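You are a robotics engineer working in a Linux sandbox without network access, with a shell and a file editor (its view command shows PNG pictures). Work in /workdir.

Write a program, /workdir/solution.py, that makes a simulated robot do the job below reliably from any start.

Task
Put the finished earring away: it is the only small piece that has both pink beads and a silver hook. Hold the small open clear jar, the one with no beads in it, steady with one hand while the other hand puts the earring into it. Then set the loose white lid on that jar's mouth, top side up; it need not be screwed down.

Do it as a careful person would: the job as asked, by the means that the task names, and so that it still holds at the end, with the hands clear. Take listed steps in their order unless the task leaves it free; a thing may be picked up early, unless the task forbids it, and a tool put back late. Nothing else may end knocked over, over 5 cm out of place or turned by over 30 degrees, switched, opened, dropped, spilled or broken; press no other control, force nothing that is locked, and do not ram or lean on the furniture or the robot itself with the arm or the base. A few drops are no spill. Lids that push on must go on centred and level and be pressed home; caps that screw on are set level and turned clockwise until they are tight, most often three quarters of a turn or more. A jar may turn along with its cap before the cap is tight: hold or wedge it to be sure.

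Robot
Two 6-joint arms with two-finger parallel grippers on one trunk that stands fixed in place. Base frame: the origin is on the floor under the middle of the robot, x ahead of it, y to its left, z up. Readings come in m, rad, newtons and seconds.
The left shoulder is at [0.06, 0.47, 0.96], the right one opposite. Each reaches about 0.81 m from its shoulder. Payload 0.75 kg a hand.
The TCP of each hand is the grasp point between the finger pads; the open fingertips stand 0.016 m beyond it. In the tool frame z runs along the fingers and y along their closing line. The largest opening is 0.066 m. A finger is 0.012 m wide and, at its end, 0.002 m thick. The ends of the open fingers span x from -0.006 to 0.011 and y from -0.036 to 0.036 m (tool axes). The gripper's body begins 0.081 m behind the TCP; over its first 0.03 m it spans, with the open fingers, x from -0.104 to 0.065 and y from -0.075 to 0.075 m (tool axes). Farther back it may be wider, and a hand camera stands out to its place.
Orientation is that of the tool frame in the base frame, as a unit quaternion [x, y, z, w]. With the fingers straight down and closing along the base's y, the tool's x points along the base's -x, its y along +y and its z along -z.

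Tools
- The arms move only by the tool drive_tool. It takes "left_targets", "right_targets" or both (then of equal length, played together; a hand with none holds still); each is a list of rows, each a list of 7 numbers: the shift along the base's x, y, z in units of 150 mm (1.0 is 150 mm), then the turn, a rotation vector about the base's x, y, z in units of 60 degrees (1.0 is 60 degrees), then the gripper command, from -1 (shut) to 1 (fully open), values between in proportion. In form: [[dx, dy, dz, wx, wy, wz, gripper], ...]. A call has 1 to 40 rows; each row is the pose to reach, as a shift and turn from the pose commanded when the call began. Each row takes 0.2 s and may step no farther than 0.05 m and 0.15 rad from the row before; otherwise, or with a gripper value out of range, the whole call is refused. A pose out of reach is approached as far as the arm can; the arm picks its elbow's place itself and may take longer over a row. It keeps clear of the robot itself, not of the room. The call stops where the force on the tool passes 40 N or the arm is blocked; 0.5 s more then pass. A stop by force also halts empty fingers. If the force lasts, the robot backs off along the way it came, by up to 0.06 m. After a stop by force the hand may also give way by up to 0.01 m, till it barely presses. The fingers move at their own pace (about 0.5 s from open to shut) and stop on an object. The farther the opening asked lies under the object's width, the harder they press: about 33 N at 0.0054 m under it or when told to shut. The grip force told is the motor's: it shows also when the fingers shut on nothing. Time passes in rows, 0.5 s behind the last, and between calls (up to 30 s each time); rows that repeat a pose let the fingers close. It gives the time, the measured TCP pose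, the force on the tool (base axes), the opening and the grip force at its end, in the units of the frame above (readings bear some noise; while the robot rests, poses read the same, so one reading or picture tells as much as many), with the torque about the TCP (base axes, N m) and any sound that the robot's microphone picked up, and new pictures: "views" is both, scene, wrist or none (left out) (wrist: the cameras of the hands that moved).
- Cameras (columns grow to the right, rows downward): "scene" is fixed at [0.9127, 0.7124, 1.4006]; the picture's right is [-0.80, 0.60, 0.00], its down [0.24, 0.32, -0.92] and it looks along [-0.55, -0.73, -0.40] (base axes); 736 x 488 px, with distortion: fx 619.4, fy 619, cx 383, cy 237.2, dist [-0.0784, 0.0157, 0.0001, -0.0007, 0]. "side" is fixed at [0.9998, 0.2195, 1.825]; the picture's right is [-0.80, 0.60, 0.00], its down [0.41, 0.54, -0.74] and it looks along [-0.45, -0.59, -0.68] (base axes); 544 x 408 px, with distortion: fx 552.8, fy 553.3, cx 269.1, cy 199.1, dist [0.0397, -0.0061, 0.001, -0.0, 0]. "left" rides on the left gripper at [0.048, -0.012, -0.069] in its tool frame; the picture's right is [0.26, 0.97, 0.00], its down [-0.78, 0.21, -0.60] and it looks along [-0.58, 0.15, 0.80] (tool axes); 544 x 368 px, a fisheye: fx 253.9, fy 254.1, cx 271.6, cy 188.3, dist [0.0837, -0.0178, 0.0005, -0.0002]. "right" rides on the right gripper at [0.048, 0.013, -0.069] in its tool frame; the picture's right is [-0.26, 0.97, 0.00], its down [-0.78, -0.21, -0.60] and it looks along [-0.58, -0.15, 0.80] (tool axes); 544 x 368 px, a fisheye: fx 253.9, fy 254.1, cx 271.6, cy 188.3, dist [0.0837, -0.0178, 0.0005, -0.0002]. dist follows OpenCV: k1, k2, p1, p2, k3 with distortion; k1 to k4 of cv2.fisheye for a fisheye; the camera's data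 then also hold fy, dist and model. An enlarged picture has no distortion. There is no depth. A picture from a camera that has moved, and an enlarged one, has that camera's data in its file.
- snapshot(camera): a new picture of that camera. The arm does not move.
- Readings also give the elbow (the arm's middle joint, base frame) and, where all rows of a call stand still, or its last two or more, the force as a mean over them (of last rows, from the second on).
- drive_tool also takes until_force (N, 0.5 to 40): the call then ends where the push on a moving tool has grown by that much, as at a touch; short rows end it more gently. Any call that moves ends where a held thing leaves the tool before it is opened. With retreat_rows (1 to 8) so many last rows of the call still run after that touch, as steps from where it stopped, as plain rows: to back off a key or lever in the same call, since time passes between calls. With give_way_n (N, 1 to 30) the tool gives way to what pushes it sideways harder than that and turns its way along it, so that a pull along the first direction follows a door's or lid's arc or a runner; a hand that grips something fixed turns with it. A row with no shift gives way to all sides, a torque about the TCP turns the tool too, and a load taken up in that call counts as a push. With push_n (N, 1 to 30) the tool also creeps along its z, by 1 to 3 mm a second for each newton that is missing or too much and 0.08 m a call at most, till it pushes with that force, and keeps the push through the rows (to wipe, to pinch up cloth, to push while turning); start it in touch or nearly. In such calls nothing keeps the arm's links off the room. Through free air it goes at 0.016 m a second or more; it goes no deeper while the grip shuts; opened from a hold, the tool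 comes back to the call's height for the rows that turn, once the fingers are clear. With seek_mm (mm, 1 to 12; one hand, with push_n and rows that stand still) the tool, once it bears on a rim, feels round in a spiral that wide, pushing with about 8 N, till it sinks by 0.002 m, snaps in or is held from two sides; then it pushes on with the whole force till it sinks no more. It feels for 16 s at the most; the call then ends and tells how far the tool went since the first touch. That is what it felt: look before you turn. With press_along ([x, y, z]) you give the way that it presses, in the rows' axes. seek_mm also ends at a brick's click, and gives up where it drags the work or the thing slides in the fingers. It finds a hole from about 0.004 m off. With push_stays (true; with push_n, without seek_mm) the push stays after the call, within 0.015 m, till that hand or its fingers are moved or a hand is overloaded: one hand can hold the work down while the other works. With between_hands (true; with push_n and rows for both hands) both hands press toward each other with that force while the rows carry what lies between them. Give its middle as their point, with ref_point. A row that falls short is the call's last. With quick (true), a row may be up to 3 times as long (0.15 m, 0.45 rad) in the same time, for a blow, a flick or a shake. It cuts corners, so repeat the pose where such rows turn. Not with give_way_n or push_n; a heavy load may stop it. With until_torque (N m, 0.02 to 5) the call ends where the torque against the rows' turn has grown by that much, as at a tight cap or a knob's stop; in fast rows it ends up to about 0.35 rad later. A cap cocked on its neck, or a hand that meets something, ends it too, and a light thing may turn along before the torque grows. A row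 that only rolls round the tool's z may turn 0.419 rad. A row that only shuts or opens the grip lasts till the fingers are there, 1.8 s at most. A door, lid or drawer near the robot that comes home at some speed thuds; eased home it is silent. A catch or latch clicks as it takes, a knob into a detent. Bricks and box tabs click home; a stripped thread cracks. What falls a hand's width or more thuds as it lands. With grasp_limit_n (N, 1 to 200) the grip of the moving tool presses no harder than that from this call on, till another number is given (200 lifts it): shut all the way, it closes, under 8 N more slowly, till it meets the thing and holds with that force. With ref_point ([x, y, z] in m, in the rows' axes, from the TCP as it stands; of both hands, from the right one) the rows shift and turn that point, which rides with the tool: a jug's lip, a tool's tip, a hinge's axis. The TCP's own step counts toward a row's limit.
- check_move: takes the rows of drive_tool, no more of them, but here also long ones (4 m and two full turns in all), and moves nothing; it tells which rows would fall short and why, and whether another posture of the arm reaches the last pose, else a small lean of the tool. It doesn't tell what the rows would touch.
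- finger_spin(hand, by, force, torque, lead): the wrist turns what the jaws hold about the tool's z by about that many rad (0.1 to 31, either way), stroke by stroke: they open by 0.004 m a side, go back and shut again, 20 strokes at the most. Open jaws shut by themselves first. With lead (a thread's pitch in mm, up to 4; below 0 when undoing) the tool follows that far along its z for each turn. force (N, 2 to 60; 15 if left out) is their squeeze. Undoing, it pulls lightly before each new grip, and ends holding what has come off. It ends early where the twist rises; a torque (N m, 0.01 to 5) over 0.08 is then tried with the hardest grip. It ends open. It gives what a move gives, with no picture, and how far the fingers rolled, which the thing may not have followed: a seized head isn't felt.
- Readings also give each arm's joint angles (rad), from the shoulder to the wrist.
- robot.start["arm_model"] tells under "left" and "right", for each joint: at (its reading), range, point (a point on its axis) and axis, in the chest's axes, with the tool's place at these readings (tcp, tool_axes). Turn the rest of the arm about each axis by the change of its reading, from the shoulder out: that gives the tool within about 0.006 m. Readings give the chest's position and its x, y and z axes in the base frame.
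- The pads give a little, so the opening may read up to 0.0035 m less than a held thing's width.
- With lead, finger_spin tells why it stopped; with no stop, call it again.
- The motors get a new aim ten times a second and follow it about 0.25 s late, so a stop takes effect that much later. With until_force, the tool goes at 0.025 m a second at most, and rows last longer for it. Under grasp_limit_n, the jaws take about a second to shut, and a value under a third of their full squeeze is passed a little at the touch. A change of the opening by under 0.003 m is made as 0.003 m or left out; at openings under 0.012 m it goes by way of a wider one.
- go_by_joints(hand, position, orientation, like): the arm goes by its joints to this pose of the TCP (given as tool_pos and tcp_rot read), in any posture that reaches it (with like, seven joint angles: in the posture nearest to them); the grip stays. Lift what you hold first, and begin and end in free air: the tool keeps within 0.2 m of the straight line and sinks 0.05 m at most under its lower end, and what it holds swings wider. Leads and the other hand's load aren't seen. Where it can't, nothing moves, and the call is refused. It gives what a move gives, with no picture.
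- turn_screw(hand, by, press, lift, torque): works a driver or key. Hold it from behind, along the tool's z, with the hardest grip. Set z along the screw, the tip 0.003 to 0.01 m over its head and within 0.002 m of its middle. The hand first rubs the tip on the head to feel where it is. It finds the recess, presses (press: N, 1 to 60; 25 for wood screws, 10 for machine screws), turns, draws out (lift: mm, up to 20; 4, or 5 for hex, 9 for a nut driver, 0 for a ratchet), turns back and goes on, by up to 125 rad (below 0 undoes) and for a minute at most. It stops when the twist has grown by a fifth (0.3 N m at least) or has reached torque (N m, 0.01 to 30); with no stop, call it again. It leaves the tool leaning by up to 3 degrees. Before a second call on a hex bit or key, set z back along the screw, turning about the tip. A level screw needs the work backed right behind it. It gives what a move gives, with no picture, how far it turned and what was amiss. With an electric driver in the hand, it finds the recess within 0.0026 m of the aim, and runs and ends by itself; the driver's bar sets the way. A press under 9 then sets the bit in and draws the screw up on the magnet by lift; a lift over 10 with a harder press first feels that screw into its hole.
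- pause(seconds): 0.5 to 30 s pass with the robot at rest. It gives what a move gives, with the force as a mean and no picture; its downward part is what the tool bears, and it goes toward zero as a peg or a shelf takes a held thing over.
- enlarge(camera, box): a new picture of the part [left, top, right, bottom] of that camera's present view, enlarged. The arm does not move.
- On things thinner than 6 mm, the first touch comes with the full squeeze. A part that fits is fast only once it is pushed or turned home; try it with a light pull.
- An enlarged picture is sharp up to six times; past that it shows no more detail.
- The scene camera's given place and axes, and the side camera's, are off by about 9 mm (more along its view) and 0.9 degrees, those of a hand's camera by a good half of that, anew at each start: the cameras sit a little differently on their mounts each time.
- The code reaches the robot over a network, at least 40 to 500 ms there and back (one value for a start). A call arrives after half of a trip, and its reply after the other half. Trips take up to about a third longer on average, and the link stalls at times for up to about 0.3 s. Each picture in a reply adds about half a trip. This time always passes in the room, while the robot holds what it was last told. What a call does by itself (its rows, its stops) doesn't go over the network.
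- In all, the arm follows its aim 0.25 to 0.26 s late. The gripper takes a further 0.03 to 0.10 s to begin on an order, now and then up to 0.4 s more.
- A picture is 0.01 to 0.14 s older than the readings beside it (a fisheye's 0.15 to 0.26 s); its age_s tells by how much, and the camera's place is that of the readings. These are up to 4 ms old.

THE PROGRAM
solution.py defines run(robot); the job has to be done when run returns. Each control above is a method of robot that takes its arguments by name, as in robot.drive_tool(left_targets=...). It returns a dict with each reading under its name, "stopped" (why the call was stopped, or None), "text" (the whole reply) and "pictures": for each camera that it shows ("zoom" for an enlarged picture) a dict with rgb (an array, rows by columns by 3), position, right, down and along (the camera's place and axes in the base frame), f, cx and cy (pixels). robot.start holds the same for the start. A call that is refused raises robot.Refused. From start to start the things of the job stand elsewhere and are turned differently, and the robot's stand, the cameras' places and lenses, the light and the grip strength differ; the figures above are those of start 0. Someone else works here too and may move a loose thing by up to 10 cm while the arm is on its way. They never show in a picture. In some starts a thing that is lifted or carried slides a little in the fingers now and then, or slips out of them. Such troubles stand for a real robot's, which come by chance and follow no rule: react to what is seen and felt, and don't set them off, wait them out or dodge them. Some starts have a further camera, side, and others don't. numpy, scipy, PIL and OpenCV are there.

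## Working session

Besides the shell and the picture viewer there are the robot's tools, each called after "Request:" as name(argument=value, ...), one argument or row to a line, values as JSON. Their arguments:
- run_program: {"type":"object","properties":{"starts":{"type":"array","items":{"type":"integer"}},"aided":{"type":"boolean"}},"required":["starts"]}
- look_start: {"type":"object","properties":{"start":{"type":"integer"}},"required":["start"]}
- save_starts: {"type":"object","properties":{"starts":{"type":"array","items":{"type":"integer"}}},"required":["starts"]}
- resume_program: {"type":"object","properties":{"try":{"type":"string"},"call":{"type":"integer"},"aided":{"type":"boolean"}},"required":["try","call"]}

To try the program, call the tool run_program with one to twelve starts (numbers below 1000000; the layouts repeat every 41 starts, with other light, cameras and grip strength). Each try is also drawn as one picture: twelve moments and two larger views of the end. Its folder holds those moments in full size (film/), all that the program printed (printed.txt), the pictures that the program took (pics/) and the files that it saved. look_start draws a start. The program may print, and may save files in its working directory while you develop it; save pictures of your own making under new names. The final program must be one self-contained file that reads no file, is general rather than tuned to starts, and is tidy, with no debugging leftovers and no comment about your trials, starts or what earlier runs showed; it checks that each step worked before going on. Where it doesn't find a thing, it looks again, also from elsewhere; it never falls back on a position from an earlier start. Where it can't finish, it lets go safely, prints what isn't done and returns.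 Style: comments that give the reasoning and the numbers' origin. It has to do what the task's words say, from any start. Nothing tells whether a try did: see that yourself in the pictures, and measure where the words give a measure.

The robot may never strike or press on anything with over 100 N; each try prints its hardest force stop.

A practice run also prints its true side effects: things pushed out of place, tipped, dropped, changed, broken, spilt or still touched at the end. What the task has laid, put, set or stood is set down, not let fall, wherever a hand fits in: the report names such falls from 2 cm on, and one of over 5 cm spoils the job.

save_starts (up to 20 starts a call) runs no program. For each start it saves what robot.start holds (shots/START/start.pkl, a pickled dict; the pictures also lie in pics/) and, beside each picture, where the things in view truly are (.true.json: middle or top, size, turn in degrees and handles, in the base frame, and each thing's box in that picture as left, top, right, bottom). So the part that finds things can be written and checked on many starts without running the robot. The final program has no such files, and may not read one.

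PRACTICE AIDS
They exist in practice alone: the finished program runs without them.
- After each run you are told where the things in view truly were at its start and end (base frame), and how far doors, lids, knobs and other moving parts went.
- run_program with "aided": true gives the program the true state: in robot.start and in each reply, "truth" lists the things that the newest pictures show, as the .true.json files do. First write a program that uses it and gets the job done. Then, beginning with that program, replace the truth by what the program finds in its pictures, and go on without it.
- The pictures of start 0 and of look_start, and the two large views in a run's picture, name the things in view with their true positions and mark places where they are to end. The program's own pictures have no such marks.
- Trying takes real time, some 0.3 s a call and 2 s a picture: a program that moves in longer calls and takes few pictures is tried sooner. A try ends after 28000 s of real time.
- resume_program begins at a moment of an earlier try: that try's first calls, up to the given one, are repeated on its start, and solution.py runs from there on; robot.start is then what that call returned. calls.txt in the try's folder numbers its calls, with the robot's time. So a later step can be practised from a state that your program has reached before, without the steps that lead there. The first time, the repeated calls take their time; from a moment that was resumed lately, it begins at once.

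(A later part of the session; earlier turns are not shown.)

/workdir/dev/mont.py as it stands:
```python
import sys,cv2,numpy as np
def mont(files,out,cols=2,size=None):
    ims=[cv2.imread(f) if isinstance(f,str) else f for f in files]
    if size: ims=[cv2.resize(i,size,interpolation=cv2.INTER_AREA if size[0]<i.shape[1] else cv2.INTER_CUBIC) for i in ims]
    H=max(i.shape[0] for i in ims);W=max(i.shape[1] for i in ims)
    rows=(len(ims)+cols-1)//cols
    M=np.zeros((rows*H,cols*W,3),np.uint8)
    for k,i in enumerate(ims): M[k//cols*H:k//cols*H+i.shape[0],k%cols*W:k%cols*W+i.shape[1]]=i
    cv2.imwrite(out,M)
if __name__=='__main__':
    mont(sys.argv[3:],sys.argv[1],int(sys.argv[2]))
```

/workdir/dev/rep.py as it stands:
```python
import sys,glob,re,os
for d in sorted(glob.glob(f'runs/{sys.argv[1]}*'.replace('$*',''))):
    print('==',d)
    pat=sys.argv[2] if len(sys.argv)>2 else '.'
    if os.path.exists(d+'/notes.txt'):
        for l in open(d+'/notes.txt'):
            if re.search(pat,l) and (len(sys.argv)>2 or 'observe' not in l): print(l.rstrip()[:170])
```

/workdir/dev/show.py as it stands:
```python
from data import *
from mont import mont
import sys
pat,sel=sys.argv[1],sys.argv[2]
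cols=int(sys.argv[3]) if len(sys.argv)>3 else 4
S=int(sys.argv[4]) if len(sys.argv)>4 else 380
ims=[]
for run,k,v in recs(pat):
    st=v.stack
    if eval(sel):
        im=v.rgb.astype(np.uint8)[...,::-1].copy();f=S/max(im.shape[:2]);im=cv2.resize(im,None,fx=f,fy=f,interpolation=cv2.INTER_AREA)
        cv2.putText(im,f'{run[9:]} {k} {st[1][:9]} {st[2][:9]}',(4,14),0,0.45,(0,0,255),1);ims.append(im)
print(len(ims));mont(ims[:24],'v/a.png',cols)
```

Request:
run_program(
  starts=[30,31,32,33,34,35,36,37,38,39,40,41],
  aided=true,
)

```text
start 30: the program ran to its end; ended at 261 s after 125 calls; force stops 0; side effects: none; picture: runs/043_start30/film.png
truly, at the start (base frame, m): spare bead jar middle [0.381, -0.13, 0.789], turned -156.0 degrees; bead earring middle [0.437, -0.177, 0.761], turned -177.0 degrees; jar lid middle [0.38, 0.07, 0.766], turned -90.0 degrees; bead drop middle [0.434, -0.162, 0.763], turned to -60.6 degrees (shut -125.0, open 125.0); round-nose pliers handle middle [0.482, -0.155, 0.766], turned to -0.0 degrees (shut 0.0, open 15.0); round-nose pliers middle [0.507, -0.152, 0.766], turned -90.0 degrees; sorting dish middle [0.55, -0.3, 0.772], turned -90.0 degrees; sorting dish middle [0.53, 0.28, 0.772], turned -90.0 degrees; steel bangle middle [0.6, -0.385, 0.762], turned -90.0 degrees; brass bangle middle [0.57, -0.47, 0.762], turned -90.0 degrees
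truly, at the end (base frame, m): spare bead jar middle [0.359, -0.07, 0.789], turned -164.0 degrees; bead earring middle [0.354, -0.073, 0.765], turned 66.0 degrees; jar lid middle [0.359, -0.07, 0.818], turned -96.0 degrees; kitchen scale tare button middle [0.474, 0.515, 0.779], slid to -0.0 (shut 0.0, open 0.002); sorting dish middle [0.53, 0.28, 0.772], turned -90.0 degrees; sorting dish middle [0.55, -0.3, 0.772], turned -90.0 degrees; brass bangle middle [0.57, -0.47, 0.762], turned -90.0 degrees; sponge middle [0.53, -0.58, 0.776]; steel bangle middle [0.6, -0.385, 0.762], turned -90.0 degrees; sorting dish middle [0.61, 0.37, 0.772], turned -90.0 degrees; round-nose pliers handle middle [0.482, -0.155, 0.766], turned to -0.0 degrees (shut 0.0, open 15.0); kitchen scale middle [0.56, 0.57, 0.769], turned -90.0 degrees; round-nose pliers middle [0.507, -0.152, 0.766], turned -90.0 degrees; head pin middle [0.518, 0.164, 0.761], turned 160.0 degrees; head pin middle [0.522, 0.164, 0.761], turned 164.0 degrees; head pin middle [0.526, 0.163, 0.761], turned 169.0 degrees
truly, parts that move: bead drop turns from -125 (shut) to 125 (open) degrees: -60.6 at the start, -123.8 to -18.5 on the way, -123.8 at the end; round-nose pliers handle turns from 0 (shut) to 15 (open) degrees: -0 at the start, -0 to -0 on the way, -0 at the end; flat-nose pliers handle turns from 0 (shut) to 24 (open) degrees: -0 at the start, -0 to -0 on the way, -0 at the end; kitchen scale tare button slides from 0 (shut) to 2 (open) mm: -0 at the start, -0 to -0 on the way, -0 at the end
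the lid has not caught on the neck

start 31: the program ran to its end; ended at 167 s after 83 calls; force stops 0; side effects: none; picture: runs/043_start31/film.png
truly, at the start (base frame, m): spare bead jar middle [0.472, -0.056, 0.789], turned -86.0 degrees; bead earring middle [0.403, -0.062, 0.761], turned 142.0 degrees; jar lid middle [0.43, 0.12, 0.766], turned -90.0 degrees; bead drop middle [0.411, -0.048, 0.763], turned to -60.6 degrees (shut -125.0, open 125.0); round-nose pliers handle middle [0.532, -0.105, 0.766], turned to -0.0 degrees (shut 0.0, open 15.0); round-nose pliers middle [0.557, -0.102, 0.766], turned -90.0 degrees; sorting dish middle [0.6, -0.25, 0.772], turned -90.0 degrees; steel bangle middle [0.65, -0.335, 0.762], turned -90.0 degrees; brass bangle middle [0.62, -0.42, 0.762], turned -90.0 degrees; ear hook middle [0.621, 0.019, 0.761], turned 9.0 degrees; ear hook middle [0.62, 0.019, 0.761], turned -166.0 degrees; ear hook middle [0.62, 0.045, 0.761], turned -92.0 degrees; ear hook middle [0.621, 0.05, 0.761], turned -5.0 degrees; bead link middle [0.622, 0.063, 0.763], turned 66.0 degrees; heart charm middle [0.75, -0.172, 0.77], turned 20.0 degrees; sponge middle [0.58, -0.53, 0.776]
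truly, at the end (base frame, m): spare bead jar middle [0.467, -0.058, 0.789], turned -89.0 degrees; bead earring middle [0.463, -0.054, 0.765], turned -138.0 degrees; jar lid middle [0.467, -0.058, 0.818], turned -11.0 degrees; kitchen scale tare button middle [0.524, 0.565, 0.779], slid to -0.0 (shut 0.0, open 0.002); sorting dish middle [0.58, 0.33, 0.772], turned -90.0 degrees; sponge middle [0.58, -0.53, 0.776]; brass bangle middle [0.62, -0.42, 0.762], turned -90.0 degrees; sorting dish middle [0.6, -0.25, 0.772], turned -90.0 degrees; sorting dish middle [0.66, 0.42, 0.772], turned -90.0 degrees; steel bangle middle [0.65, -0.335, 0.762], turned -90.0 degrees; round-nose pliers handle middle [0.532, -0.105, 0.766], turned to -0.0 degrees (shut 0.0, open 15.0); kitchen scale middle [0.61, 0.62, 0.769], turned -90.0 degrees; round-nose pliers middle [0.557, -0.102, 0.766], turned -90.0 degrees; bead drop middle [0.459, -0.048, 0.767], turned to -125.0 degrees (shut -125.0, open 125.0)
truly, parts that move: bead drop turns from -125 (shut) to 125 (open) degrees: -60.6 at the start, -125 to -12.4 on the way, -125 at the end; round-nose pliers handle turns from 0 (shut) to 15 (open) degrees: -0 at the start, -0 to -0 on the way, -0 at the end; flat-nose pliers handle turns from 0 (shut) to 24 (open) degrees: -0 at the start, -0 to -0 on the way, -0 at the end; kitchen scale tare button slides from 0 (shut) to 2 (open) mm: -0 at the start, -0 to -0 on the way, -0 at the end

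start 32: the program ran to its end; ended at 216 s after 111 calls; force stops 0; side effects: none; picture: runs/043_start32/film.png
truly, at the start (base frame, m): spare bead jar middle [0.508, 0.013, 0.789], turned -61.0 degrees; bead earring middle [0.314, -0.207, 0.761], turned -130.0 degrees; jar lid middle [0.43, 0.07, 0.766], turned -90.0 degrees; bead drop middle [0.3, -0.199, 0.763], turned to -60.6 degrees (shut -125.0, open 125.0); round-nose pliers handle middle [0.532, -0.155, 0.766], turned to -0.0 degrees (shut 0.0, open 15.0); round-nose pliers middle [0.557, -0.152, 0.766], turned -90.0 degrees; bead link middle [0.622, 0.013, 0.763], turned 66.0 degrees; sorting dish middle [0.58, 0.28, 0.772], turned -90.0 degrees; ear hook middle [0.621, 0.0, 0.761], turned -5.0 degrees; ear hook middle [0.621, -0.031, 0.761], turned 9.0 degrees; sorting dish middle [0.6, -0.3, 0.772], turned -90.0 degrees; bead link middle [0.678, 0.059, 0.763], turned 145.0 degrees; bead link middle [0.681, 0.045, 0.763], turned 101.0 degrees; bead link middle [0.686, 0.036, 0.763], turned 51.0 degrees; bead link middle [0.693, 0.045, 0.764], turned 117.0 degrees; bead link middle [0.694, 0.054, 0.763], turned 134.0 degrees
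truly, at the end (base frame, m): spare bead jar middle [0.497, 0.018, 0.789], turned -59.0 degrees; bead earring middle [0.493, 0.016, 0.765], turned 100.0 degrees; jar lid middle [0.497, 0.018, 0.818], turned -70.0 degrees; kitchen scale tare button middle [0.524, 0.515, 0.779], slid to -0.0 (shut 0.0, open 0.002); sorting dish middle [0.58, 0.28, 0.772], turned -90.0 degrees; sorting dish middle [0.6, -0.3, 0.772], turned -90.0 degrees; brass bangle middle [0.62, -0.47, 0.762], turned -90.0 degrees; sponge middle [0.58, -0.58, 0.776]; round-nose pliers handle middle [0.532, -0.155, 0.766], turned to -0.0 degrees (shut 0.0, open 15.0); steel bangle middle [0.65, -0.385, 0.762], turned -90.0 degrees; round-nose pliers middle [0.557, -0.152, 0.766], turned -90.0 degrees; kitchen scale middle [0.61, 0.57, 0.769], turned -90.0 degrees; sorting dish middle [0.66, 0.37, 0.772], turned -90.0 degrees
truly, parts that move: bead drop turns from -125 (shut) to 125 (open) degrees: -60.6 at the start, -122.2 to -17.3 on the way, -121.8 at the end; round-nose pliers handle turns from 0 (shut) to 15 (open) degrees: -0 at the start, -0 to -0 on the way, -0 at the end; kitchen scale tare button slides from 0 (shut) to 2 (open) mm: -0 at the start, -0 to -0 on the way, -0 at the end; hook eye turns from 0 (shut) to 70 (open) degrees: -0 at the start, -0 to -0 on the way, -0 at the end; hook eye turns from 0 (shut) to 70 (open) degrees: -0 at the start, -0 to -0 on the way, -0 at the end; hook eye turns from 0 (shut) to 70 (open) degrees: -0 at the start, -0 to -0 on the way, -0 at the end; hook eye turns from 0 (shut) to 70 (open) degrees: -0 at the start, -0 to -0 on the way, -0 at the end; pin end turns from 0 (shut) to 85 (open) degrees: -0 at the start, -0 to -0 on the way, -0 at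 the end
the jar is not where it was: starting the step over

start 33: the program ran to its end; ended at 173 s after 88 calls; force stops 0; side effects: none; picture: runs/043_start33/film.png
truly, at the start (base frame, m): spare bead jar middle [0.322, 0.006, 0.789], turned 57.0 degrees; bead earring middle [0.315, -0.19, 0.761], turned -15.0 degrees; jar lid middle [0.38, 0.12, 0.766], turned -90.0 degrees; bead drop middle [0.313, -0.206, 0.763], turned to -60.6 degrees (shut -125.0, open 125.0); sorting dish middle [0.55, -0.25, 0.772], turned -90.0 degrees; round-nose pliers handle middle [0.482, -0.105, 0.766], turned to -0.0 degrees (shut 0.0, open 15.0); round-nose pliers middle [0.507, -0.102, 0.766], turned -90.0 degrees; steel bangle middle [0.6, -0.335, 0.762], turned -90.0 degrees; bead link middle [0.572, 0.063, 0.763], turned 66.0 degrees; brass bangle middle [0.57, -0.42, 0.762], turned -90.0 degrees; sorting dish middle [0.53, 0.33, 0.772], turned -90.0 degrees; bead link middle [0.636, 0.086, 0.763], turned 51.0 degrees; sponge middle [0.53, -0.53, 0.776]; heart charm middle [0.703, -0.122, 0.77], turned 25.0 degrees; gift box lid middle [0.72, -0.36, 0.781], turned -90.0 degrees; phone middle [0.722, -0.154, 0.764], turned -105.0 degrees
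truly, at the end (base frame, m): spare bead jar middle [0.318, 0.0, 0.789], turned 59.0 degrees; bead earring middle [0.323, -0.003, 0.765], turned -121.0 degrees; jar lid middle [0.318, 0.0, 0.818], turned -131.0 degrees; sorting dish middle [0.53, 0.33, 0.772], turned -90.0 degrees; sponge middle [0.53, -0.53, 0.776]; brass bangle middle [0.57, -0.42, 0.762], turned -90.0 degrees; sorting dish middle [0.55, -0.25, 0.772], turned -90.0 degrees; head pin middle [0.518, 0.214, 0.761], turned 160.0 degrees; head pin middle [0.522, 0.214, 0.761], turned 164.0 degrees; head pin middle [0.526, 0.213, 0.761], turned 169.0 degrees; head pin middle [0.531, 0.213, 0.761], turned 174.0 degrees; head pin middle [0.535, 0.216, 0.761], turned 178.0 degrees; sorting dish middle [0.61, 0.42, 0.772], turned -90.0 degrees; steel bangle middle [0.6, -0.335, 0.762], turned -90.0 degrees; head pin middle [0.539, 0.213, 0.761], turned -178.0 degrees; head pin middle [0.543, 0.214, 0.761], turned -174.0 degrees
truly, parts that move: bead drop turns from -125 (shut) to 125 (open) degrees: -60.6 at the start, -125 to -7.4 on the way, -125 at the end; round-nose pliers handle turns from 0 (shut) to 15 (open) degrees: -0 at the start, -0 to -0 on the way, -0 at the end; flat-nose pliers handle turns from 0 (shut) to 24 (open) degrees: -0 at the start, -0 to -0 on the way, -0 at the end

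start 34: the program ran to its end; ended at 201 s after 102 calls; force stops 0; side effects: none; picture: runs/043_start34/film.png
truly, at the start (base frame, m): spare bead jar middle [0.417, -0.09, 0.789], turned 92.0 degrees; bead earring middle [0.494, -0.079, 0.761], turned 178.0 degrees; jar lid middle [0.48, 0.12, 0.766], turned -90.0 degrees; bead drop middle [0.492, -0.063, 0.763], turned to -60.6 degrees (shut -125.0, open 125.0); round-nose pliers handle middle [0.582, -0.105, 0.766], turned to -0.0 degrees (shut 0.0, open 15.0); ear hook middle [0.643, 0.155, 0.761], turned -35.0 degrees; round-nose pliers middle [0.607, -0.102, 0.766], turned -90.0 degrees; sorting dish middle [0.65, -0.25, 0.772], turned -90.0 degrees
truly, at the end (base frame, m): spare bead jar middle [0.425, -0.089, 0.789], turned 91.0 degrees; bead earring middle [0.421, -0.085, 0.765], turned -139.0 degrees; jar lid middle [0.425, -0.089, 0.818], turned -71.0 degrees; kitchen scale tare button middle [0.574, 0.565, 0.779], slid to -0.0 (shut 0.0, open 0.002); sorting dish middle [0.63, 0.33, 0.772], turned -90.0 degrees; bead drop middle [0.417, -0.078, 0.767], turned to -125.0 degrees (shut -125.0, open 125.0); sponge middle [0.63, -0.53, 0.776]; brass bangle middle [0.67, -0.42, 0.762], turned -90.0 degrees; sorting dish middle [0.65, -0.25, 0.772], turned -90.0 degrees
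truly, parts that move: bead drop turns from -125 (shut) to 125 (open) degrees: -60.6 at the start, -125 to -16.8 on the way, -125 at the end; round-nose pliers handle turns from 0 (shut) to 15 (open) degrees: -0 at the start, -0 to -0 on the way, -0 at the end; flat-nose pliers handle turns from 0 (shut) to 24 (open) degrees: -0 at the start, -0 to -0 on the way, -0 at the end; resin lamp key slides from 0 (shut) to 2 (open) mm: -0 at the start, -0 to -0 on the way, -0 at the end; kitchen scale tare button slides from 0 (shut) to 2 (open) mm: -0 at the start, -0 to -0 on the way, -0 at the end

start 35: the program ran to its end; ended at 214 s after 97 calls; force stops 0; side effects: none; picture: runs/043_start35/film.png
truly, at the start (base frame, m): spare bead jar middle [0.36, 0.063, 0.789], turned -59.0 degrees; bead earring middle [0.419, -0.114, 0.761], turned 159.0 degrees; jar lid middle [0.43, 0.07, 0.766], turned -90.0 degrees; bead drop middle [0.422, -0.098, 0.763], turned to -60.6 degrees (shut -125.0, open 125.0); round-nose pliers handle middle [0.532, -0.155, 0.766], turned to -0.0 degrees (shut 0.0, open 15.0); round-nose pliers middle [0.557, -0.152, 0.766], turned -90.0 degrees; sorting dish middle [0.58, 0.28, 0.772], turned -90.0 degrees; ear hook middle [0.621, -0.031, 0.761], turned 9.0 degrees; ear hook middle [0.62, -0.031, 0.761], turned -166.0 degrees; ear hook middle [0.62, -0.005, 0.761], turned -92.0 degrees; ear hook middle [0.621, 0.0, 0.761], turned -5.0 degrees; bead link middle [0.622, 0.013, 0.763], turned 66.0 degrees; sorting dish middle [0.6, -0.3, 0.772], turned -90.0 degrees; kitchen scale tare button middle [0.524, 0.515, 0.779], slid to -0.0 (shut 0.0, open 0.002); sorting dish middle [0.66, 0.37, 0.772], turned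 -90.0 degrees
truly, at the end (base frame, m): spare bead jar middle [0.359, 0.06, 0.789], turned -56.0 degrees; bead earring middle [0.358, 0.054, 0.765], turned 132.0 degrees; jar lid middle [0.361, 0.061, 0.821], turned -32.0 degrees; kitchen scale tare button middle [0.524, 0.515, 0.779], slid to -0.0 (shut 0.0, open 0.002); sorting dish middle [0.58, 0.28, 0.772], turned -90.0 degrees; sorting dish middle [0.6, -0.3, 0.772], turned -90.0 degrees; brass bangle middle [0.62, -0.47, 0.762], turned -90.0 degrees; round-nose pliers handle middle [0.532, -0.155, 0.766], turned to -0.0 degrees (shut 0.0, open 15.0); sponge middle [0.58, -0.58, 0.776]; steel bangle middle [0.65, -0.385, 0.762], turned -90.0 degrees; round-nose pliers middle [0.557, -0.152, 0.766], turned -90.0 degrees; sorting dish middle [0.66, 0.37, 0.772], turned -90.0 degrees; kitchen scale middle [0.61, 0.57, 0.769], turned -90.0 degrees; bead drop middle [0.353, 0.048, 0.767], turned to -124.8 degrees (shut -125.0, open 125.0); head pin middle [0.597, 0.163, 0.761], turned -169.0 degrees
truly, parts that move: bead drop turns from -125 (shut) to 125 (open) degrees: -60.6 at the start, -125 to -11 on the way, -124.8 at the end; round-nose pliers handle turns from 0 (shut) to 15 (open) degrees: -0 at the start, -0 to -0 on the way, -0 at the end; kitchen scale tare button slides from 0 (shut) to 2 (open) mm: -0 at the start, -0 to -0 on the way, -0 at the end; flat-nose pliers handle turns from 0 (shut) to 24 (open) degrees: -0 at the start, -0 to -0 on the way, -0 at the end

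start 36: the program ran to its end; ended at 228 s after 118 calls; force stops 0; side effects: none; picture: runs/043_start36/film.png
truly, at the start (base frame, m): spare bead jar middle [0.513, 0.065, 0.789], turned 111.0 degrees; bead earring middle [0.408, -0.159, 0.761], turned 149.0 degrees; jar lid middle [0.48, 0.22, 0.766], turned -90.0 degrees; bead drop middle [0.414, -0.144, 0.763], turned to -60.6 degrees (shut -125.0, open 125.0); round-nose pliers handle middle [0.582, -0.005, 0.766], turned to -0.0 degrees (shut 0.0, open 15.0); round-nose pliers middle [0.607, -0.002, 0.766], turned -90.0 degrees; sorting dish middle [0.65, -0.15, 0.772], turned -90.0 degrees; bead link middle [0.672, 0.163, 0.763], turned 66.0 degrees; ear hook middle [0.67, 0.145, 0.761], turned -92.0 degrees; ear hook middle [0.671, 0.119, 0.761], turned 9.0 degrees
truly, at the end (base frame, m): spare bead jar middle [0.506, 0.013, 0.789], turned 111.0 degrees; bead earring middle [0.503, 0.019, 0.765], turned -141.0 degrees; jar lid middle [0.506, 0.013, 0.818], turned -151.0 degrees; sponge middle [0.63, -0.43, 0.776]; sorting dish middle [0.63, 0.43, 0.772], turned -90.0 degrees; brass bangle middle [0.67, -0.32, 0.762], turned -90.0 degrees; water jug middle [0.68, -0.575, 0.832], turned -70.0 degrees; kitchen scale tare button middle [0.574, 0.665, 0.779], slid to -0.0 (shut 0.0, open 0.002)
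truly, parts that move: bead drop turns from -125 (shut) to 125 (open) degrees: -60.6 at the start, -125 to -5.4 on the way, -125 at the end; round-nose pliers handle turns from 0 (shut) to 15 (open) degrees: -0 at the start, -0 to -0 on the way, -0 at the end; kitchen scale tare button slides from 0 (shut) to 2 (open) mm: -0 at the start, -0 to -0 on the way, -0 at the end; flat-nose pliers handle turns from 0 (shut) to 24 (open) degrees: -0 at the start, -0 to -0 on the way, -0 at the end

start 37: the program ran to its end; ended at 212 s after 104 calls; force stops 0; side effects: none; picture: runs/043_start37/film.png
truly, at the start (base frame, m): spare bead jar middle [0.511, -0.057, 0.789], turned 116.0 degrees; bead earring middle [0.375, -0.144, 0.761], turned 66.0 degrees; jar lid middle [0.48, 0.12, 0.766], turned -90.0 degrees; bead drop middle [0.39, -0.149, 0.763], turned to -60.6 degrees (shut -125.0, open 125.0); round-nose pliers handle middle [0.582, -0.105, 0.766], turned to -0.0 degrees (shut 0.0, open 15.0); round-nose pliers middle [0.607, -0.102, 0.766], turned -90.0 degrees; ear hook middle [0.643, 0.155, 0.761], turned -35.0 degrees; ear hook middle [0.655, 0.076, 0.761], turned -29.0 degrees; sorting dish middle [0.65, -0.25, 0.772], turned -90.0 degrees; ear hook middle [0.671, 0.05, 0.761], turned -5.0 degrees; bead link middle [0.672, 0.063, 0.763], turned 66.0 degrees; ear hook middle [0.683, 0.137, 0.761], turned -151.0 degrees; ear hook middle [0.67, 0.045, 0.761], turned -92.0 degrees; sorting dish middle [0.63, 0.33, 0.772], turned -90.0 degrees; ear hook middle [0.687, 0.141, 0.761], turned -1.0 degrees; ear hook middle [0.671, 0.019, 0.761], turned 9.0 degrees
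truly, at the end (base frame, m): spare bead jar middle [0.499, 0.003, 0.789], turned 117.0 degrees; bead earring middle [0.495, 0.001, 0.765], turned 106.0 degrees; jar lid middle [0.499, 0.003, 0.818], turned -73.0 degrees; kitchen scale tare button middle [0.574, 0.565, 0.779], slid to -0.0 (shut 0.0, open 0.002); sorting dish middle [0.63, 0.33, 0.772], turned -90.0 degrees; sponge middle [0.63, -0.53, 0.776]; brass bangle middle [0.67, -0.42, 0.762], turned -90.0 degrees; sorting dish middle [0.65, -0.25, 0.772], turned -90.0 degrees; head pin middle [0.622, 0.214, 0.761], turned 164.0 degrees
truly, parts that move: bead drop turns from -125 (shut) to 125 (open) degrees: -60.6 at the start, -125 to -15.4 on the way, -119.7 at the end; round-nose pliers handle turns from 0 (shut) to 15 (open) degrees: -0 at the start, -0 to -0 on the way, -0 at the end; kitchen scale tare button slides from 0 (shut) to 2 (open) mm: -0 at the start, -0 to -0 on the way, -0 at the end; flat-nose pliers handle turns from 0 (shut) to 24 (open) degrees: -0 at the start, -0 to -0 on the way, -0 at the end; hook eye turns from 0 (shut) to 70 (open) degrees: -0 at the start, -0 to -0 on the way, -0 at the end

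start 38: the program ran to its end; ended at 186 s after 87 calls; force stops 0; side effects: none; picture: runs/043_start38/film.png
truly, at the start (base frame, m): spare bead jar middle [0.352, -0.016, 0.789], turned -150.0 degrees; bead earring middle [0.335, -0.132, 0.761], turned 91.0 degrees; jar lid middle [0.43, 0.07, 0.766], turned -90.0 degrees; bead drop middle [0.351, -0.129, 0.763], turned to -60.6 degrees (shut -125.0, open 125.0); round-nose pliers handle middle [0.532, -0.155, 0.766], turned to -0.0 degrees (shut 0.0, open 15.0); round-nose pliers middle [0.557, -0.151, 0.766], turned -90.0 degrees; ear hook middle [0.605, 0.026, 0.761], turned -29.0 degrees; ear hook middle [0.633, 0.087, 0.761], turned -151.0 degrees; bead link middle [0.622, 0.013, 0.763], turned 66.0 degrees; ear hook middle [0.621, 0.0, 0.761], turned -5.0 degrees; sorting dish middle [0.58, 0.28, 0.772], turned -90.0 degrees; ear hook middle [0.62, -0.005, 0.761], turned -92.0 degrees; sorting dish middle [0.6, -0.3, 0.772], turned -90.0 degrees; ear hook middle [0.621, -0.03, 0.761], turned 9.0 degrees; ear hook middle [0.62, -0.031, 0.761], turned -166.0 degrees; bead link middle [0.678, 0.059, 0.763], turned 145.0 degrees
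truly, at the end (base frame, m): spare bead jar middle [0.357, -0.015, 0.789], turned -151.0 degrees; bead earring middle [0.352, -0.018, 0.765], turned 106.0 degrees; jar lid middle [0.357, -0.015, 0.818], turned -99.0 degrees; kitchen scale tare button middle [0.524, 0.515, 0.779], slid to -0.0 (shut 0.0, open 0.002); sorting dish middle [0.58, 0.28, 0.772], turned -90.0 degrees; sorting dish middle [0.6, -0.3, 0.772], turned -90.0 degrees; brass bangle middle [0.62, -0.47, 0.762], turned -90.0 degrees; sponge middle [0.58, -0.58, 0.776]; round-nose pliers handle middle [0.532, -0.155, 0.766], turned to -0.0 degrees (shut 0.0, open 15.0); steel bangle middle [0.65, -0.385, 0.762], turned -90.0 degrees; round-nose pliers middle [0.557, -0.151, 0.766], turned -90.0 degrees; sorting dish middle [0.66, 0.37, 0.772], turned -90.0 degrees; kitchen scale middle [0.61, 0.57, 0.769], turned -90.0 degrees; bead drop middle [0.344, -0.021, 0.767], turned to -118.1 degrees (shut -125.0, open 125.0)
truly, parts that move: bead drop turns from -125 (shut) to 125 (open) degrees: -60.6 at the start, -118.1 to -13.8 on the way, -118.1 at the end; round-nose pliers handle turns from 0 (shut) to 15 (open) degrees: -0 at the start, -0 to -0 on the way, -0 at the end; kitchen scale tare button slides from 0 (shut) to 2 (open) mm: -0 at the start, -0 to -0 on the way, -0 at the end; flat-nose pliers handle turns from 0 (shut) to 24 (open) degrees: -0 at the start, -0 to -0 on the way, -0 at the end; hook eye turns from 0 (shut) to 70 (open) degrees: -0 at the start, -0 to -0 on the way, -0 at the end

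start 39: the program ran to its end; ended at 202 s after 96 calls; force stops 0; side effects: none; picture: runs/043_start39/film.png
truly, at the start (base frame, m): spare bead jar middle [0.378, -0.084, 0.789], turned 100.0 degrees; bead earring middle [0.314, -0.146, 0.761], turned 26.0 degrees; jar lid middle [0.38, 0.12, 0.766], turned -90.0 degrees; bead drop middle [0.323, -0.159, 0.763], turned to -60.6 degrees (shut -125.0, open 125.0); round-nose pliers handle middle [0.482, -0.105, 0.766], turned to -0.0 degrees (shut 0.0, open 15.0); ear hook middle [0.543, 0.155, 0.761], turned -35.0 degrees; ear hook middle [0.555, 0.076, 0.761], turned -29.0 degrees; head pin middle [0.518, 0.214, 0.761], turned 160.0 degrees; round-nose pliers middle [0.507, -0.102, 0.766], turned -90.0 degrees; head pin middle [0.522, 0.214, 0.761], turned 164.0 degrees; head pin middle [0.526, 0.213, 0.761], turned 169.0 degrees; head pin middle [0.531, 0.213, 0.761], turned 174.0 degrees; head pin middle [0.535, 0.216, 0.761], turned 178.0 degrees; head pin middle [0.539, 0.213, 0.761], turned -178.0 degrees; bead link middle [0.572, 0.063, 0.763], turned 66.0 degrees; head pin middle [0.543, 0.214, 0.761], turned -174.0 degrees
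truly, at the end (base frame, m): spare bead jar middle [0.418, -0.012, 0.789], turned 102.0 degrees; bead earring middle [0.415, -0.017, 0.765], turned 98.0 degrees; jar lid middle [0.418, -0.012, 0.818], turned -89.0 degrees; sorting dish middle [0.53, 0.33, 0.772], turned -90.0 degrees; sponge middle [0.53, -0.53, 0.776]; brass bangle middle [0.57, -0.42, 0.762], turned -90.0 degrees; sorting dish middle [0.55, -0.25, 0.772], turned -90.0 degrees; head pin middle [0.518, 0.214, 0.761], turned 160.0 degrees; head pin middle [0.522, 0.214, 0.761], turned 164.0 degrees; head pin middle [0.526, 0.213, 0.761], turned 169.0 degrees; head pin middle [0.531, 0.213, 0.761], turned 174.0 degrees; head pin middle [0.535, 0.216, 0.761], turned 178.0 degrees; sorting dish middle [0.61, 0.42, 0.772], turned -90.0 degrees; head pin middle [0.539, 0.213, 0.761], turned -178.0 degrees; steel bangle middle [0.6, -0.335, 0.762], turned -90.0 degrees; head pin middle [0.543, 0.214, 0.761], turned -174.0 degrees
truly, parts that move: bead drop turns from -125 (shut) to 125 (open) degrees: -60.6 at the start, -125 to -11.5 on the way, -125 at the end; round-nose pliers handle turns from 0 (shut) to 15 (open) degrees: -0 at the start, -0 to -0 on the way, -0 at the end; kitchen scale tare button slides from 0 (shut) to 2 (open) mm: -0 at the start, -0 to -0 on the way, -0 at the end; hook eye turns from 0 (shut) to 70 (open) degrees: -0 at the start, -0 to -0 on the way, -0 at the end; hook eye turns from 0 (shut) to 70 (open) degrees: -0 at the start, -0 to -0 on the way, -0 at the end; hook eye turns from 0 (shut) to 70 (open) degrees: -0 at the start, -0 to -0 on the way, -0 at the end; hook eye turns from 0 (shut) to 70 (open) degrees: -0 at the start, -0 to -0 on the way, -0 at the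 end
the jar is not where it was: starting the step over

start 40: the program ran to its end; ended at 184 s after 89 calls; force stops 0; side effects: none; picture: runs/043_start40/film.png
truly, at the start (base frame, m): spare bead jar middle [0.314, 0.026, 0.789], turned -107.0 degrees; jar lid middle [0.43, 0.17, 0.766], turned -90.0 degrees; bead drop middle [0.455, -0.061, 0.763], turned to -60.6 degrees (shut -125.0, open 125.0); round-nose pliers handle middle [0.532, -0.055, 0.766], turned to -0.0 degrees (shut 0.0, open 15.0); round-nose pliers middle [0.557, -0.051, 0.766], turned -90.0 degrees; sorting dish middle [0.6, -0.2, 0.772], turned -90.0 degrees; ear hook middle [0.621, 0.07, 0.761], turned 9.0 degrees; ear hook middle [0.62, 0.069, 0.761], turned -166.0 degrees; ear hook middle [0.62, 0.095, 0.761], turned -92.0 degrees; ear hook middle [0.621, 0.1, 0.761], turned -5.0 degrees; ear hook middle [0.605, 0.126, 0.761], turned -29.0 degrees; bead link middle [0.622, 0.113, 0.763], turned 66.0 degrees
truly, at the end (base frame, m): spare bead jar middle [0.307, 0.024, 0.789], turned -110.0 degrees; bead earring middle [0.306, 0.03, 0.765], turned -116.0 degrees; jar lid middle [0.307, 0.024, 0.818], turned -139.0 degrees; sorting dish middle [0.58, 0.38, 0.772], turned -90.0 degrees; sponge middle [0.58, -0.48, 0.776]; kitchen scale tare button middle [0.524, 0.615, 0.779], slid to -0.0 (shut 0.0, open 0.002); brass bangle middle [0.62, -0.37, 0.762], turned -90.0 degrees; ear hook middle [0.592, 0.205, 0.761], turned -35.0 degrees; sorting dish middle [0.6, -0.2, 0.772], turned -90.0 degrees; water jug middle [0.63, -0.625, 0.832], turned -70.0 degrees; sorting dish middle [0.66, 0.47, 0.772], turned -90.0 degrees; steel bangle middle [0.65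, -0.285, 0.762], turned -90.0 degrees; bead drop middle [0.299, 0.035, 0.767], turned to -122.5 degrees (shut -125.0, open 125.0); ear hook middle [0.633, 0.187, 0.761], turned -151.0 degrees
truly, parts that move: bead drop turns from -125 (shut) to 125 (open) degrees: -60.6 at the start, -122.6 to -13.8 on the way, -122.5 at the end; round-nose pliers handle turns from 0 (shut) to 15 (open) degrees: -0 at the start, -0 to -0 on the way, -0 at the end; kitchen scale tare button slides from 0 (shut) to 2 (open) mm: -0 at the start, -0 to -0 on the way, -0 at the end; flat-nose pliers handle turns from 0 (shut) to 24 (open) degrees: -0 at the start, -0 to -0 on the way, -0 at the end

start 41: the program ran to its end; ended at 312 s after 134 calls; force stops 0; side effects: none; picture: runs/043_start41/film.png
truly, at the start (base frame, m): spare bead jar middle [0.465, -0.595, 0.789], turned -135.0 degrees; jar lid middle [0.637, -0.537, 0.766], turned -135.0 degrees
truly, at the end (base frame, m): spare bead jar middle [0.471, -0.59, 0.789], turned -136.0 degrees; bead earring middle [0.473, -0.585, 0.765], turned -141.0 degrees; jar lid middle [0.471, -0.59, 0.818], turned -144.0 degrees; bead drop middle [0.468, -0.578, 0.767], turned to -125.0 degrees (shut -125.0, open 125.0)
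truly, parts that move: round-nose pliers handle turns from 0 (shut) to 15 (open) degrees: -0 at the start, -0 to -0 on the way, -0 at the end; flat-nose pliers handle turns from 0 (shut) to 24 (open) degrees: -0 at the start, -0 to -0 on the way, -0 at the end; bead drop turns from -125 (shut) to 125 (open) degrees: -60.6 at the start, -125 to -14.3 on the way, -125 at the end; cleaner time key slides from 0 (shut) to 2 (open) mm: -0 at the start, -0 to -0 on the way, -0 at the end
```

```bash
cd /workdir; python dev/rep.py 043 "hooked|true lid-jar.* [23][0-9]\.|==|!!|seated|pink" | cut -c1-100 | grep -A9 -E "start(30|35|32)"; python dev/rep.py 043_start35 | grep -v "observe\|qualities" | tail -22 | cut -c1-130;  python dev/rep.py 04 "seated" | cut -c1-70 | grep -v ==; python dev/show.py 043_start35 "k>=24" 4 450
```

```text
== runs/043_start30
pink 0.0 6.374
   true lid-jar (rad,tan,z) [-0.  -7.8 36. ] jar [360. -71. 789.]
 hooked [6.1 2.8 0.3] 0.713 0.456
!! not hooked
   true lid-jar (rad,tan,z) [-0.2 -1.4 38. ] jar [359. -69. 789.]
 hooked [-0.8 -0.1  1.5] 0.611 0.444
   true lid-jar (rad,tan,z) [ 0.  0. 29.] jar [359. -70. 789.]
 seated [ 2.6 -1.9 -0.4] -0.783 0.468 0.849
== runs/043_start31
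--
== runs/043_start32
!! the jar is not where it was
pink 0.0 3.877
   true lid-jar (rad,tan,z) [-0.6 -0.8 36. ] jar [496.  18. 789.]
 hooked [-1.3  1.1 -0.9] 0.444 0.378
   true lid-jar (rad,tan,z) [ 0.  0. 29.] jar [497.  18. 789.]
 seated [ 0.4 -0.  -0.7] -0.698 0.463 0.846
== runs/043_start33
pink 0.0 5.197
   true lid-jar (rad,tan,z) [-0.2  1.4 36. ] jar [318.   0. 789.]
--
== runs/043_start35
pink 0.0 4.689
   true lid-jar (rad,tan,z) [-12.   20.5 114. ] jar [363.  63. 789.]
   true lid-jar (rad,tan,z) [-12.   20.5 114. ] jar [363.  63. 789.]
   true lid-jar (rad,tan,z) [-1.6  2.7 36. ] jar [359.  60. 789.]
 hooked [ 0.4 -0.5 -1.8] 0.519 0.361
   true lid-jar (rad,tan,z) [ 0.6  2.2 32. ] jar [359.  60. 789.]
 seated [4.5 1.2 3.5] 3.611 4.822 0.561
== runs/043_start36
pink 0.0 6.627
 take lid 0.044
 lid grasp [ 2.  -0.   8.8] [-432.7   15.7 -901.4] 0.436
   true lid-jar (rad,tan,z) [-12.   20.5 114. ] jar [363.  63. 789.]
 in hand [0.5 0.5 9.7] [-422.4   31.  -905.9] [0.83, 0.37, 0.83, 0.83, 0.81]
   true lid-jar (rad,tan,z) [-12.   20.5 114. ] jar [363.  63. 789.]
 measure left jar [356.2  70.9 797.5] [ 50.7 -51.9 997.4] 0.903
 ring [361.4  65.6 798.2] twist [ 3.1  1.5 -0.9] height 102.02 elbow 1.614
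   true lid-jar (rad,tan,z) [ 5.4 11.4 69. ] jar [363.  63. 789.]
 in hand [ 0.5  0.5 10. ] [-420.6   21.9 -907. ] [0.82, 0.56, 0.59, 0.82, 0.82]
   true lid-jar (rad,tan,z) [ 6.1 12.2 69. ] jar [363.  63. 789.]
 measure left jar [357.6  69.  798.8] [ 48.3 -51.7 997.5] 0.922
 ring [360.4  66.1 798.3] twist [ 0.   0.4 -0.1] height 56.991 elbow 1.526
 nudge [ 1.3 -0.7  1.3]
 nudge [-3.   0.6 -1.7]
 nudge [ 3.6 -1.7  3. ]
 nudge [ 0.9 -1.2  0.9]
 nudge [ 0.8 -0.4  0.9]
 slid [-11.    1.6   0.4]
   true lid-jar (rad,tan,z) [-1.6  2.7 36. ] jar [359.  60. 789.]
 hooked [ 0.4 -0.5 -1.8] 0.519 0.361
   true lid-jar (rad,tan,z) [ 0.6  2.2 32. ] jar [359.  60. 789.]
 seated [4.5 1.2 3.5] 3.611 4.822 0.561
 seated [-0.5 -0.2  0.3] 0.237 6.722 0.576
 seated [-2.1 -0.5 -0.1] -0.094 1.188 0.722
 seated [-0.1  0.1 -0.4] -0.413 0.7 0.672
 seated [1.6 0.7 0.3] 0.365 0.647 0.785
 seated [-0.4  1.8  0.3] 0.318 0.523 0.693
 seated [0.3 0.6 0.4] 0.454 0.674 0.84
 seated [-0.2 -1.  -1.1] -1.123 2.323 0.659
 seated [ 0.8 -1.5 -0.3] -0.337 0.087 0.746
 seated [ 0.2 -0.9 -0.4] -0.419 1.549 0.78
 seated [ 0.6  1.8 -1.3] -1.197 1.163 0.837
 seated [ 0.   0.5 -1. ] -0.976 3.623 0.718
 seated [ 1.9  1.  -0.7] -0.841 0.261 0.765
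 seated [ 2.7  0.9 -0.1] -0.21 0.982 0.697
 seated [-1.1  0.1  1. ] 0.987 1.004 0.774
 seated [-0.7  0.1 -1. ] -0.957 2.052 0.77
 seated [ 0.5 -0.3 -0.6] -0.549 0.598 0.872
 seated [-2.   0.2 -1.2] -1.214 0.147 0.795
 seated [0.8 1.  0.4] 0.405 0.515 0.847
 seated [ 0.3  0.6 -0.8] -0.745 0.919 0.744
 seated [ 2.6 -1.9 -0.4] -0.783 0.468 0.849
 seated [ 0.4  1.7 -0.2] -0.141 0.085 0.69
 seated [ 0.4 -0.  -0.7] -0.698 0.463 0.846
 seated [-0.5 -0.4 -0.1] -0.127 0.524 0.758
 seated [-0.   0.5 -0.8] -0.733 0.998 0.748
 seated [4.5 1.2 3.5] 3.611 4.822 0.561
 seated [ 0.2 -0.4 -0.8] -0.757 0.76 0.8
 seated [-0.6 -0.3 -1.1] -1.045 0.27 0.641
 seated [ 0.2 -1.1 -0.9] -0.846 1.84 0.715
 seated [-0.2 -1.9 -1.1] -1.033 0.395 0.69
 seated [-0.8  0.1 -1. ] -1.004 3.218 0.779
 seated [0.1 1.  0.2] 0.142 4.971 0.606
6
```

View /workdir/v/a.png

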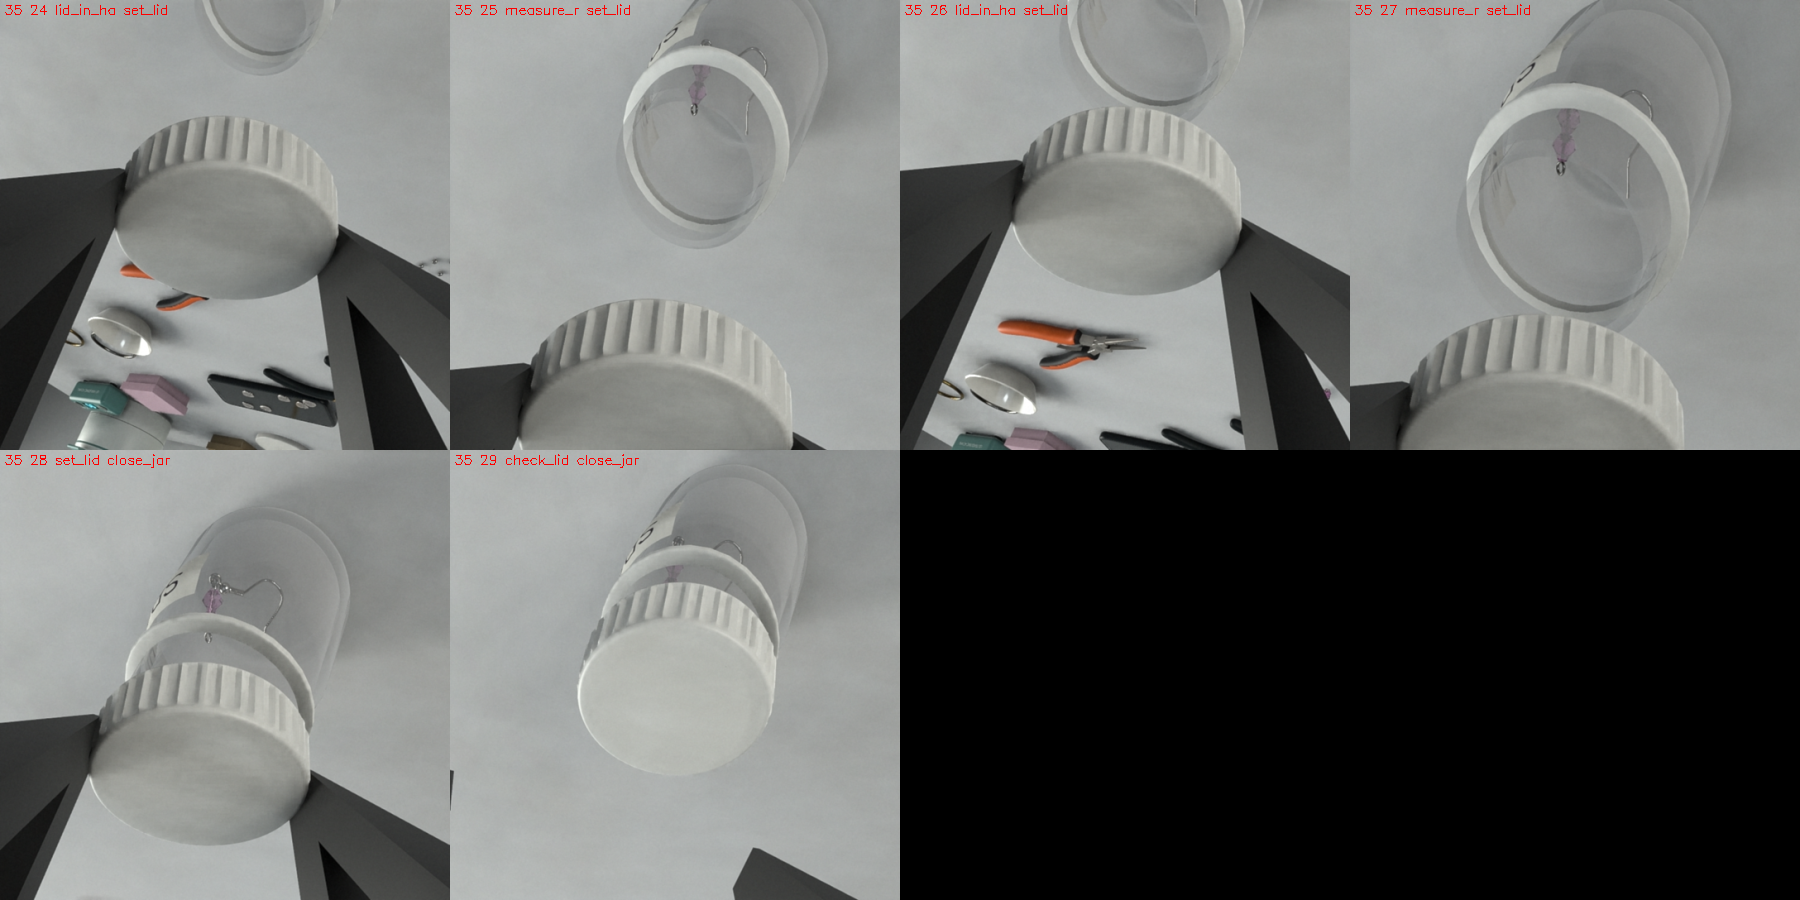

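```bash
cd /workdir && cat > dev/t32.py <<'E'
import glob,re,numpy as np
for f in sorted(glob.glob('runs/04*/notes.txt')+glob.glob('runs/03[7]*/notes.txt')):
    out=[]
    for l in open(f):
        m=re.match(r' (lid grasp|in hand) \[(.*?)\] \[(.*?)\]',l)
        if m:
            c=np.array(m[2].split(),float);a=np.array(m[3].split(),float)/1000
            L=(16-c[2])/-a[2]
            out.append(('| ' if m[1][0]=='l' else '')+f'{L:.1f}@{c[0]-L*a[0]:.1f}/{np.degrees(np.arcsin(-a[0])):.0f}')
    if out: print(f.split('/')[1],' '.join(out))
E
python dev/t32.py
```

```text
037_start1 | 7.0@5.3/36 10.5@9.8/32 1.8@4.3/38 6.5@8.3/36 | 6.8@4.5/27 8.3@3.0/22 4.4@1.0/25
037_start11 | 7.7@7.0/21 6.5@6.1/20 6.5@6.1/20
037_start12 | 8.2@6.1/21 6.1@4.3/19 5.5@4.0/19
037_start3 | 7.9@4.4/31 6.5@4.2/30 6.7@4.4/30
037_start6 | 8.4@5.2/26 5.6@3.0/25 5.8@3.1/25
037_start7 | 7.9@5.8/21 7.1@4.0/21 3.3@4.4/28 5.1@6.1/28 3.5@4.6/28 3.5@4.6/28 3.5@4.6/28 3.5@4.6/28 3.4@4.6/28 3.2@4.5/28
037_start8 | 7.8@5.9/26 6.5@5.3/25 6.3@5.2/25
037_start9 | 7.1@5.5/26 4.1@6.4/24 4.5@6.5/24 -0.7@6.3/28 -0.3@6.5/28
040_start10 | 6.4@4.9/36 3.8@3.6/31 3.7@3.5/30 3.7@3.5/30 3.6@3.4/31
040_start5 | 8.7@5.3/21 6.6@4.5/18 6.4@4.5/18
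040_start7 | 7.7@3.0/25 3.6@1.5/29 3.8@1.5/29
041_start13 | 7.8@5.0/32 4.5@4.6/29 4.0@3.8/30
041_start14 | 7.5@5.2/35 6.8@5.8/33 10.1@8.1/31
041_start15 | 6.6@4.9/38 9.1@6.9/36 4.7@3.7/37
041_start16 | 8.8@5.3/26 6.3@3.0/25 6.5@3.2/25
041_start17 | 8.0@6.3/21 6.8@4.5/20 7.0@4.7/20
041_start20 | 7.2@4.9/36 6.7@5.7/35 5.7@4.8/35
041_start21 | 8.4@5.0/22 7.6@5.4/20 7.6@5.3/20
042_start18 | 7.8@6.2/25 6.2@4.4/24 4.9@4.3/24 5.5@7.5/24
042_start19 | 8.2@6.2/21 5.6@6.3/22 5.8@6.5/22 6.1@6.6/23 5.8@6.5/22
042_start22 | 6.9@5.5/35 5.5@3.0/33 5.4@3.0/33
042_start23 | 8.4@3.4/21 6.9@2.9/20 6.9@2.9/19
042_start24 | 8.1@3.6/26 5.6@3.8/24 5.6@3.7/24
042_start25 | 8.1@5.5/21 9.6@7.0/17 6.7@6.0/19
042_start26 | 7.7@6.8/26 6.4@5.9/25 6.3@5.8/25
042_start27 | 7.2@4.7/30 5.0@1.9/31 4.7@1.7/31
042_start28 | 7.5@3.9/35 5.0@3.6/33 6.4@4.8/33
042_start29 | 8.0@5.0/22 7.3@5.6/21 7.0@5.4/21
043_start30 | 8.9@4.6/25 8.3@3.7/24 8.2@3.6/24 8.2@3.6/24
043_start31 | 6.3@3.2/39 6.6@3.9/39 5.8@3.2/39
043_start32 | 7.5@5.7/26 6.2@4.6/25 6.0@4.3/25
043_start33 | 8.6@5.2/21 6.8@4.1/20 6.8@4.0/20
043_start34 | 6.9@2.6/36 6.6@3.2/36 6.6@3.1/36
043_start35 | 8.0@5.5/26 7.0@3.4/25 6.6@3.3/25
043_start36 | 6.5@3.8/32 5.1@4.0/31 5.0@4.0/31
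043_start37 | 7.7@4.1/31 3.8@3.0/32 3.5@2.9/31
043_start38 | 9.0@6.3/21 7.2@4.9/20 6.8@4.3/20
043_start39 | 7.0@5.8/31 4.8@5.2/30 4.6@5.2/30
043_start40 | 9.0@5.4/21 7.0@3.7/21 6.9@3.7/21
043_start41 | 7.9@6.1/21 6.6@5.3/20 6.5@5.3/20
```

```bash
cd /workdir && grep -n "def grip_jar" -A16 dev/job.py; python - <<'E'
import pickle
R=pickle.load(open('runs/043_start41/rec.pkl','rb'))
for k in (0,3): print({a:(b if a!='rgb' else b.shape) for a,b in R[k]['picture'].items()})
s=pickle.load(open('shots/3/start.pkl','rb')); print(s['arm_model']['left'].keys(), s['arm_model']['left']['range'], s['arm_model']['right']['range'], s['chest position'], s['chest axes'])
E
cat dev/rep.py
```

```text
263:    def grip_jar(self, arm, leans, depth):
264-        ring, axes = self.place["jar"], self.plan_hold(arm, leans, depth)
265-        back = -level(axes[:, 2])
266-        arm.opening = 0.066
267-        self.travel(arm, ring + 0.06 * UP + 0.03 * back - axes @ PADS, axes)
268-        for offset in (0.027 * UP + 0.025 * back, -depth * UP - 0.02 * axes[:, 2]):
269-            ring = plumb(self.measure_round(arm, JAR, ring), arm.at(PADS))
270-            arm.place(PADS, ring + offset, axes, 3 * MM)
271-        arm.place(PADS, ring - depth * UP, axes, 1.5 * MM)
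272-        arm.take("jar", 8, arm.axes.T @ (ring - arm.position))
273-
274-    def back_off(self, arm):
275-        arm.release(0.066)
276-        arm.line(arm.position - 0.06 * arm.axes[:, 2])
277-        self.rise(arm)
278-
279-    def carry_jar(self, arm, ring):
{'position': array([ 0.2412, -0.0312,  1.0712]), 'right': array([-0.2539,  0.9671,  0.016 ]), 'down': array([0.7807, 0.1952, 0.5935]), 'along': array([ 0.5709,  0.1633, -0.8047]), 'f': 253.9, 'cx': 271.6, 'cy': 188.3, 'fy': 254.1, 'dist': array([ 0.0837, -0.0178,  0.0005, -0.0002]), 'model': 'fisheye', 'age_s': 0.232, 'rgb': (368, 544, 3)}
{'position': array([ 0.5463, -0.5101,  0.9786]), 'right': array([0.3523, 0.9334, 0.0685]), 'down': array([ 0.5829, -0.2761,  0.7642]), 'along': array([ 0.7321, -0.2294, -0.6414]), 'f': 899.8, 'cx': 266.0, 'cy': 712.6, 'age_s': 0.239, 'rgb': (544, 544, 3)}
dict_keys(['at', 'range', 'point', 'axis', 'slides', 'tcp', 'tool_axes']) [[-3.05433, 3.05433], [-1.81514, 1.22173], [0.0, 0.0], [0.03491, 3.10669], [-3.05433, 3.05433], [-1.8326, 2.19911], [-3.05433, 3.05433]] [[-3.05433, 3.05433], [-1.81514, 1.22173], [0.0, 0.0], [0.03491, 3.10669], [-3.05433, 3.05433], [-1.8326, 2.19911], [-3.05433, 3.05433]] [-0.0001, 0.0001, 0.9598] [[1.0, 0.0, 0.0], [0.0, 1.0, 0.0], [0.0, 0.0, 1.0]]
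import sys,glob,re,os
for d in sorted(glob.glob(f'runs/{sys.argv[1]}*'.replace('$*',''))):
    print('==',d)
    pat=sys.argv[2] if len(sys.argv)>2 else '.'
    if os.path.exists(d+'/notes.txt'):
        for l in open(d+'/notes.txt'):
            if re.search(pat,l) and (len(sys.argv)>2 or 'observe' not in l): print(l.rstrip()[:170])
```

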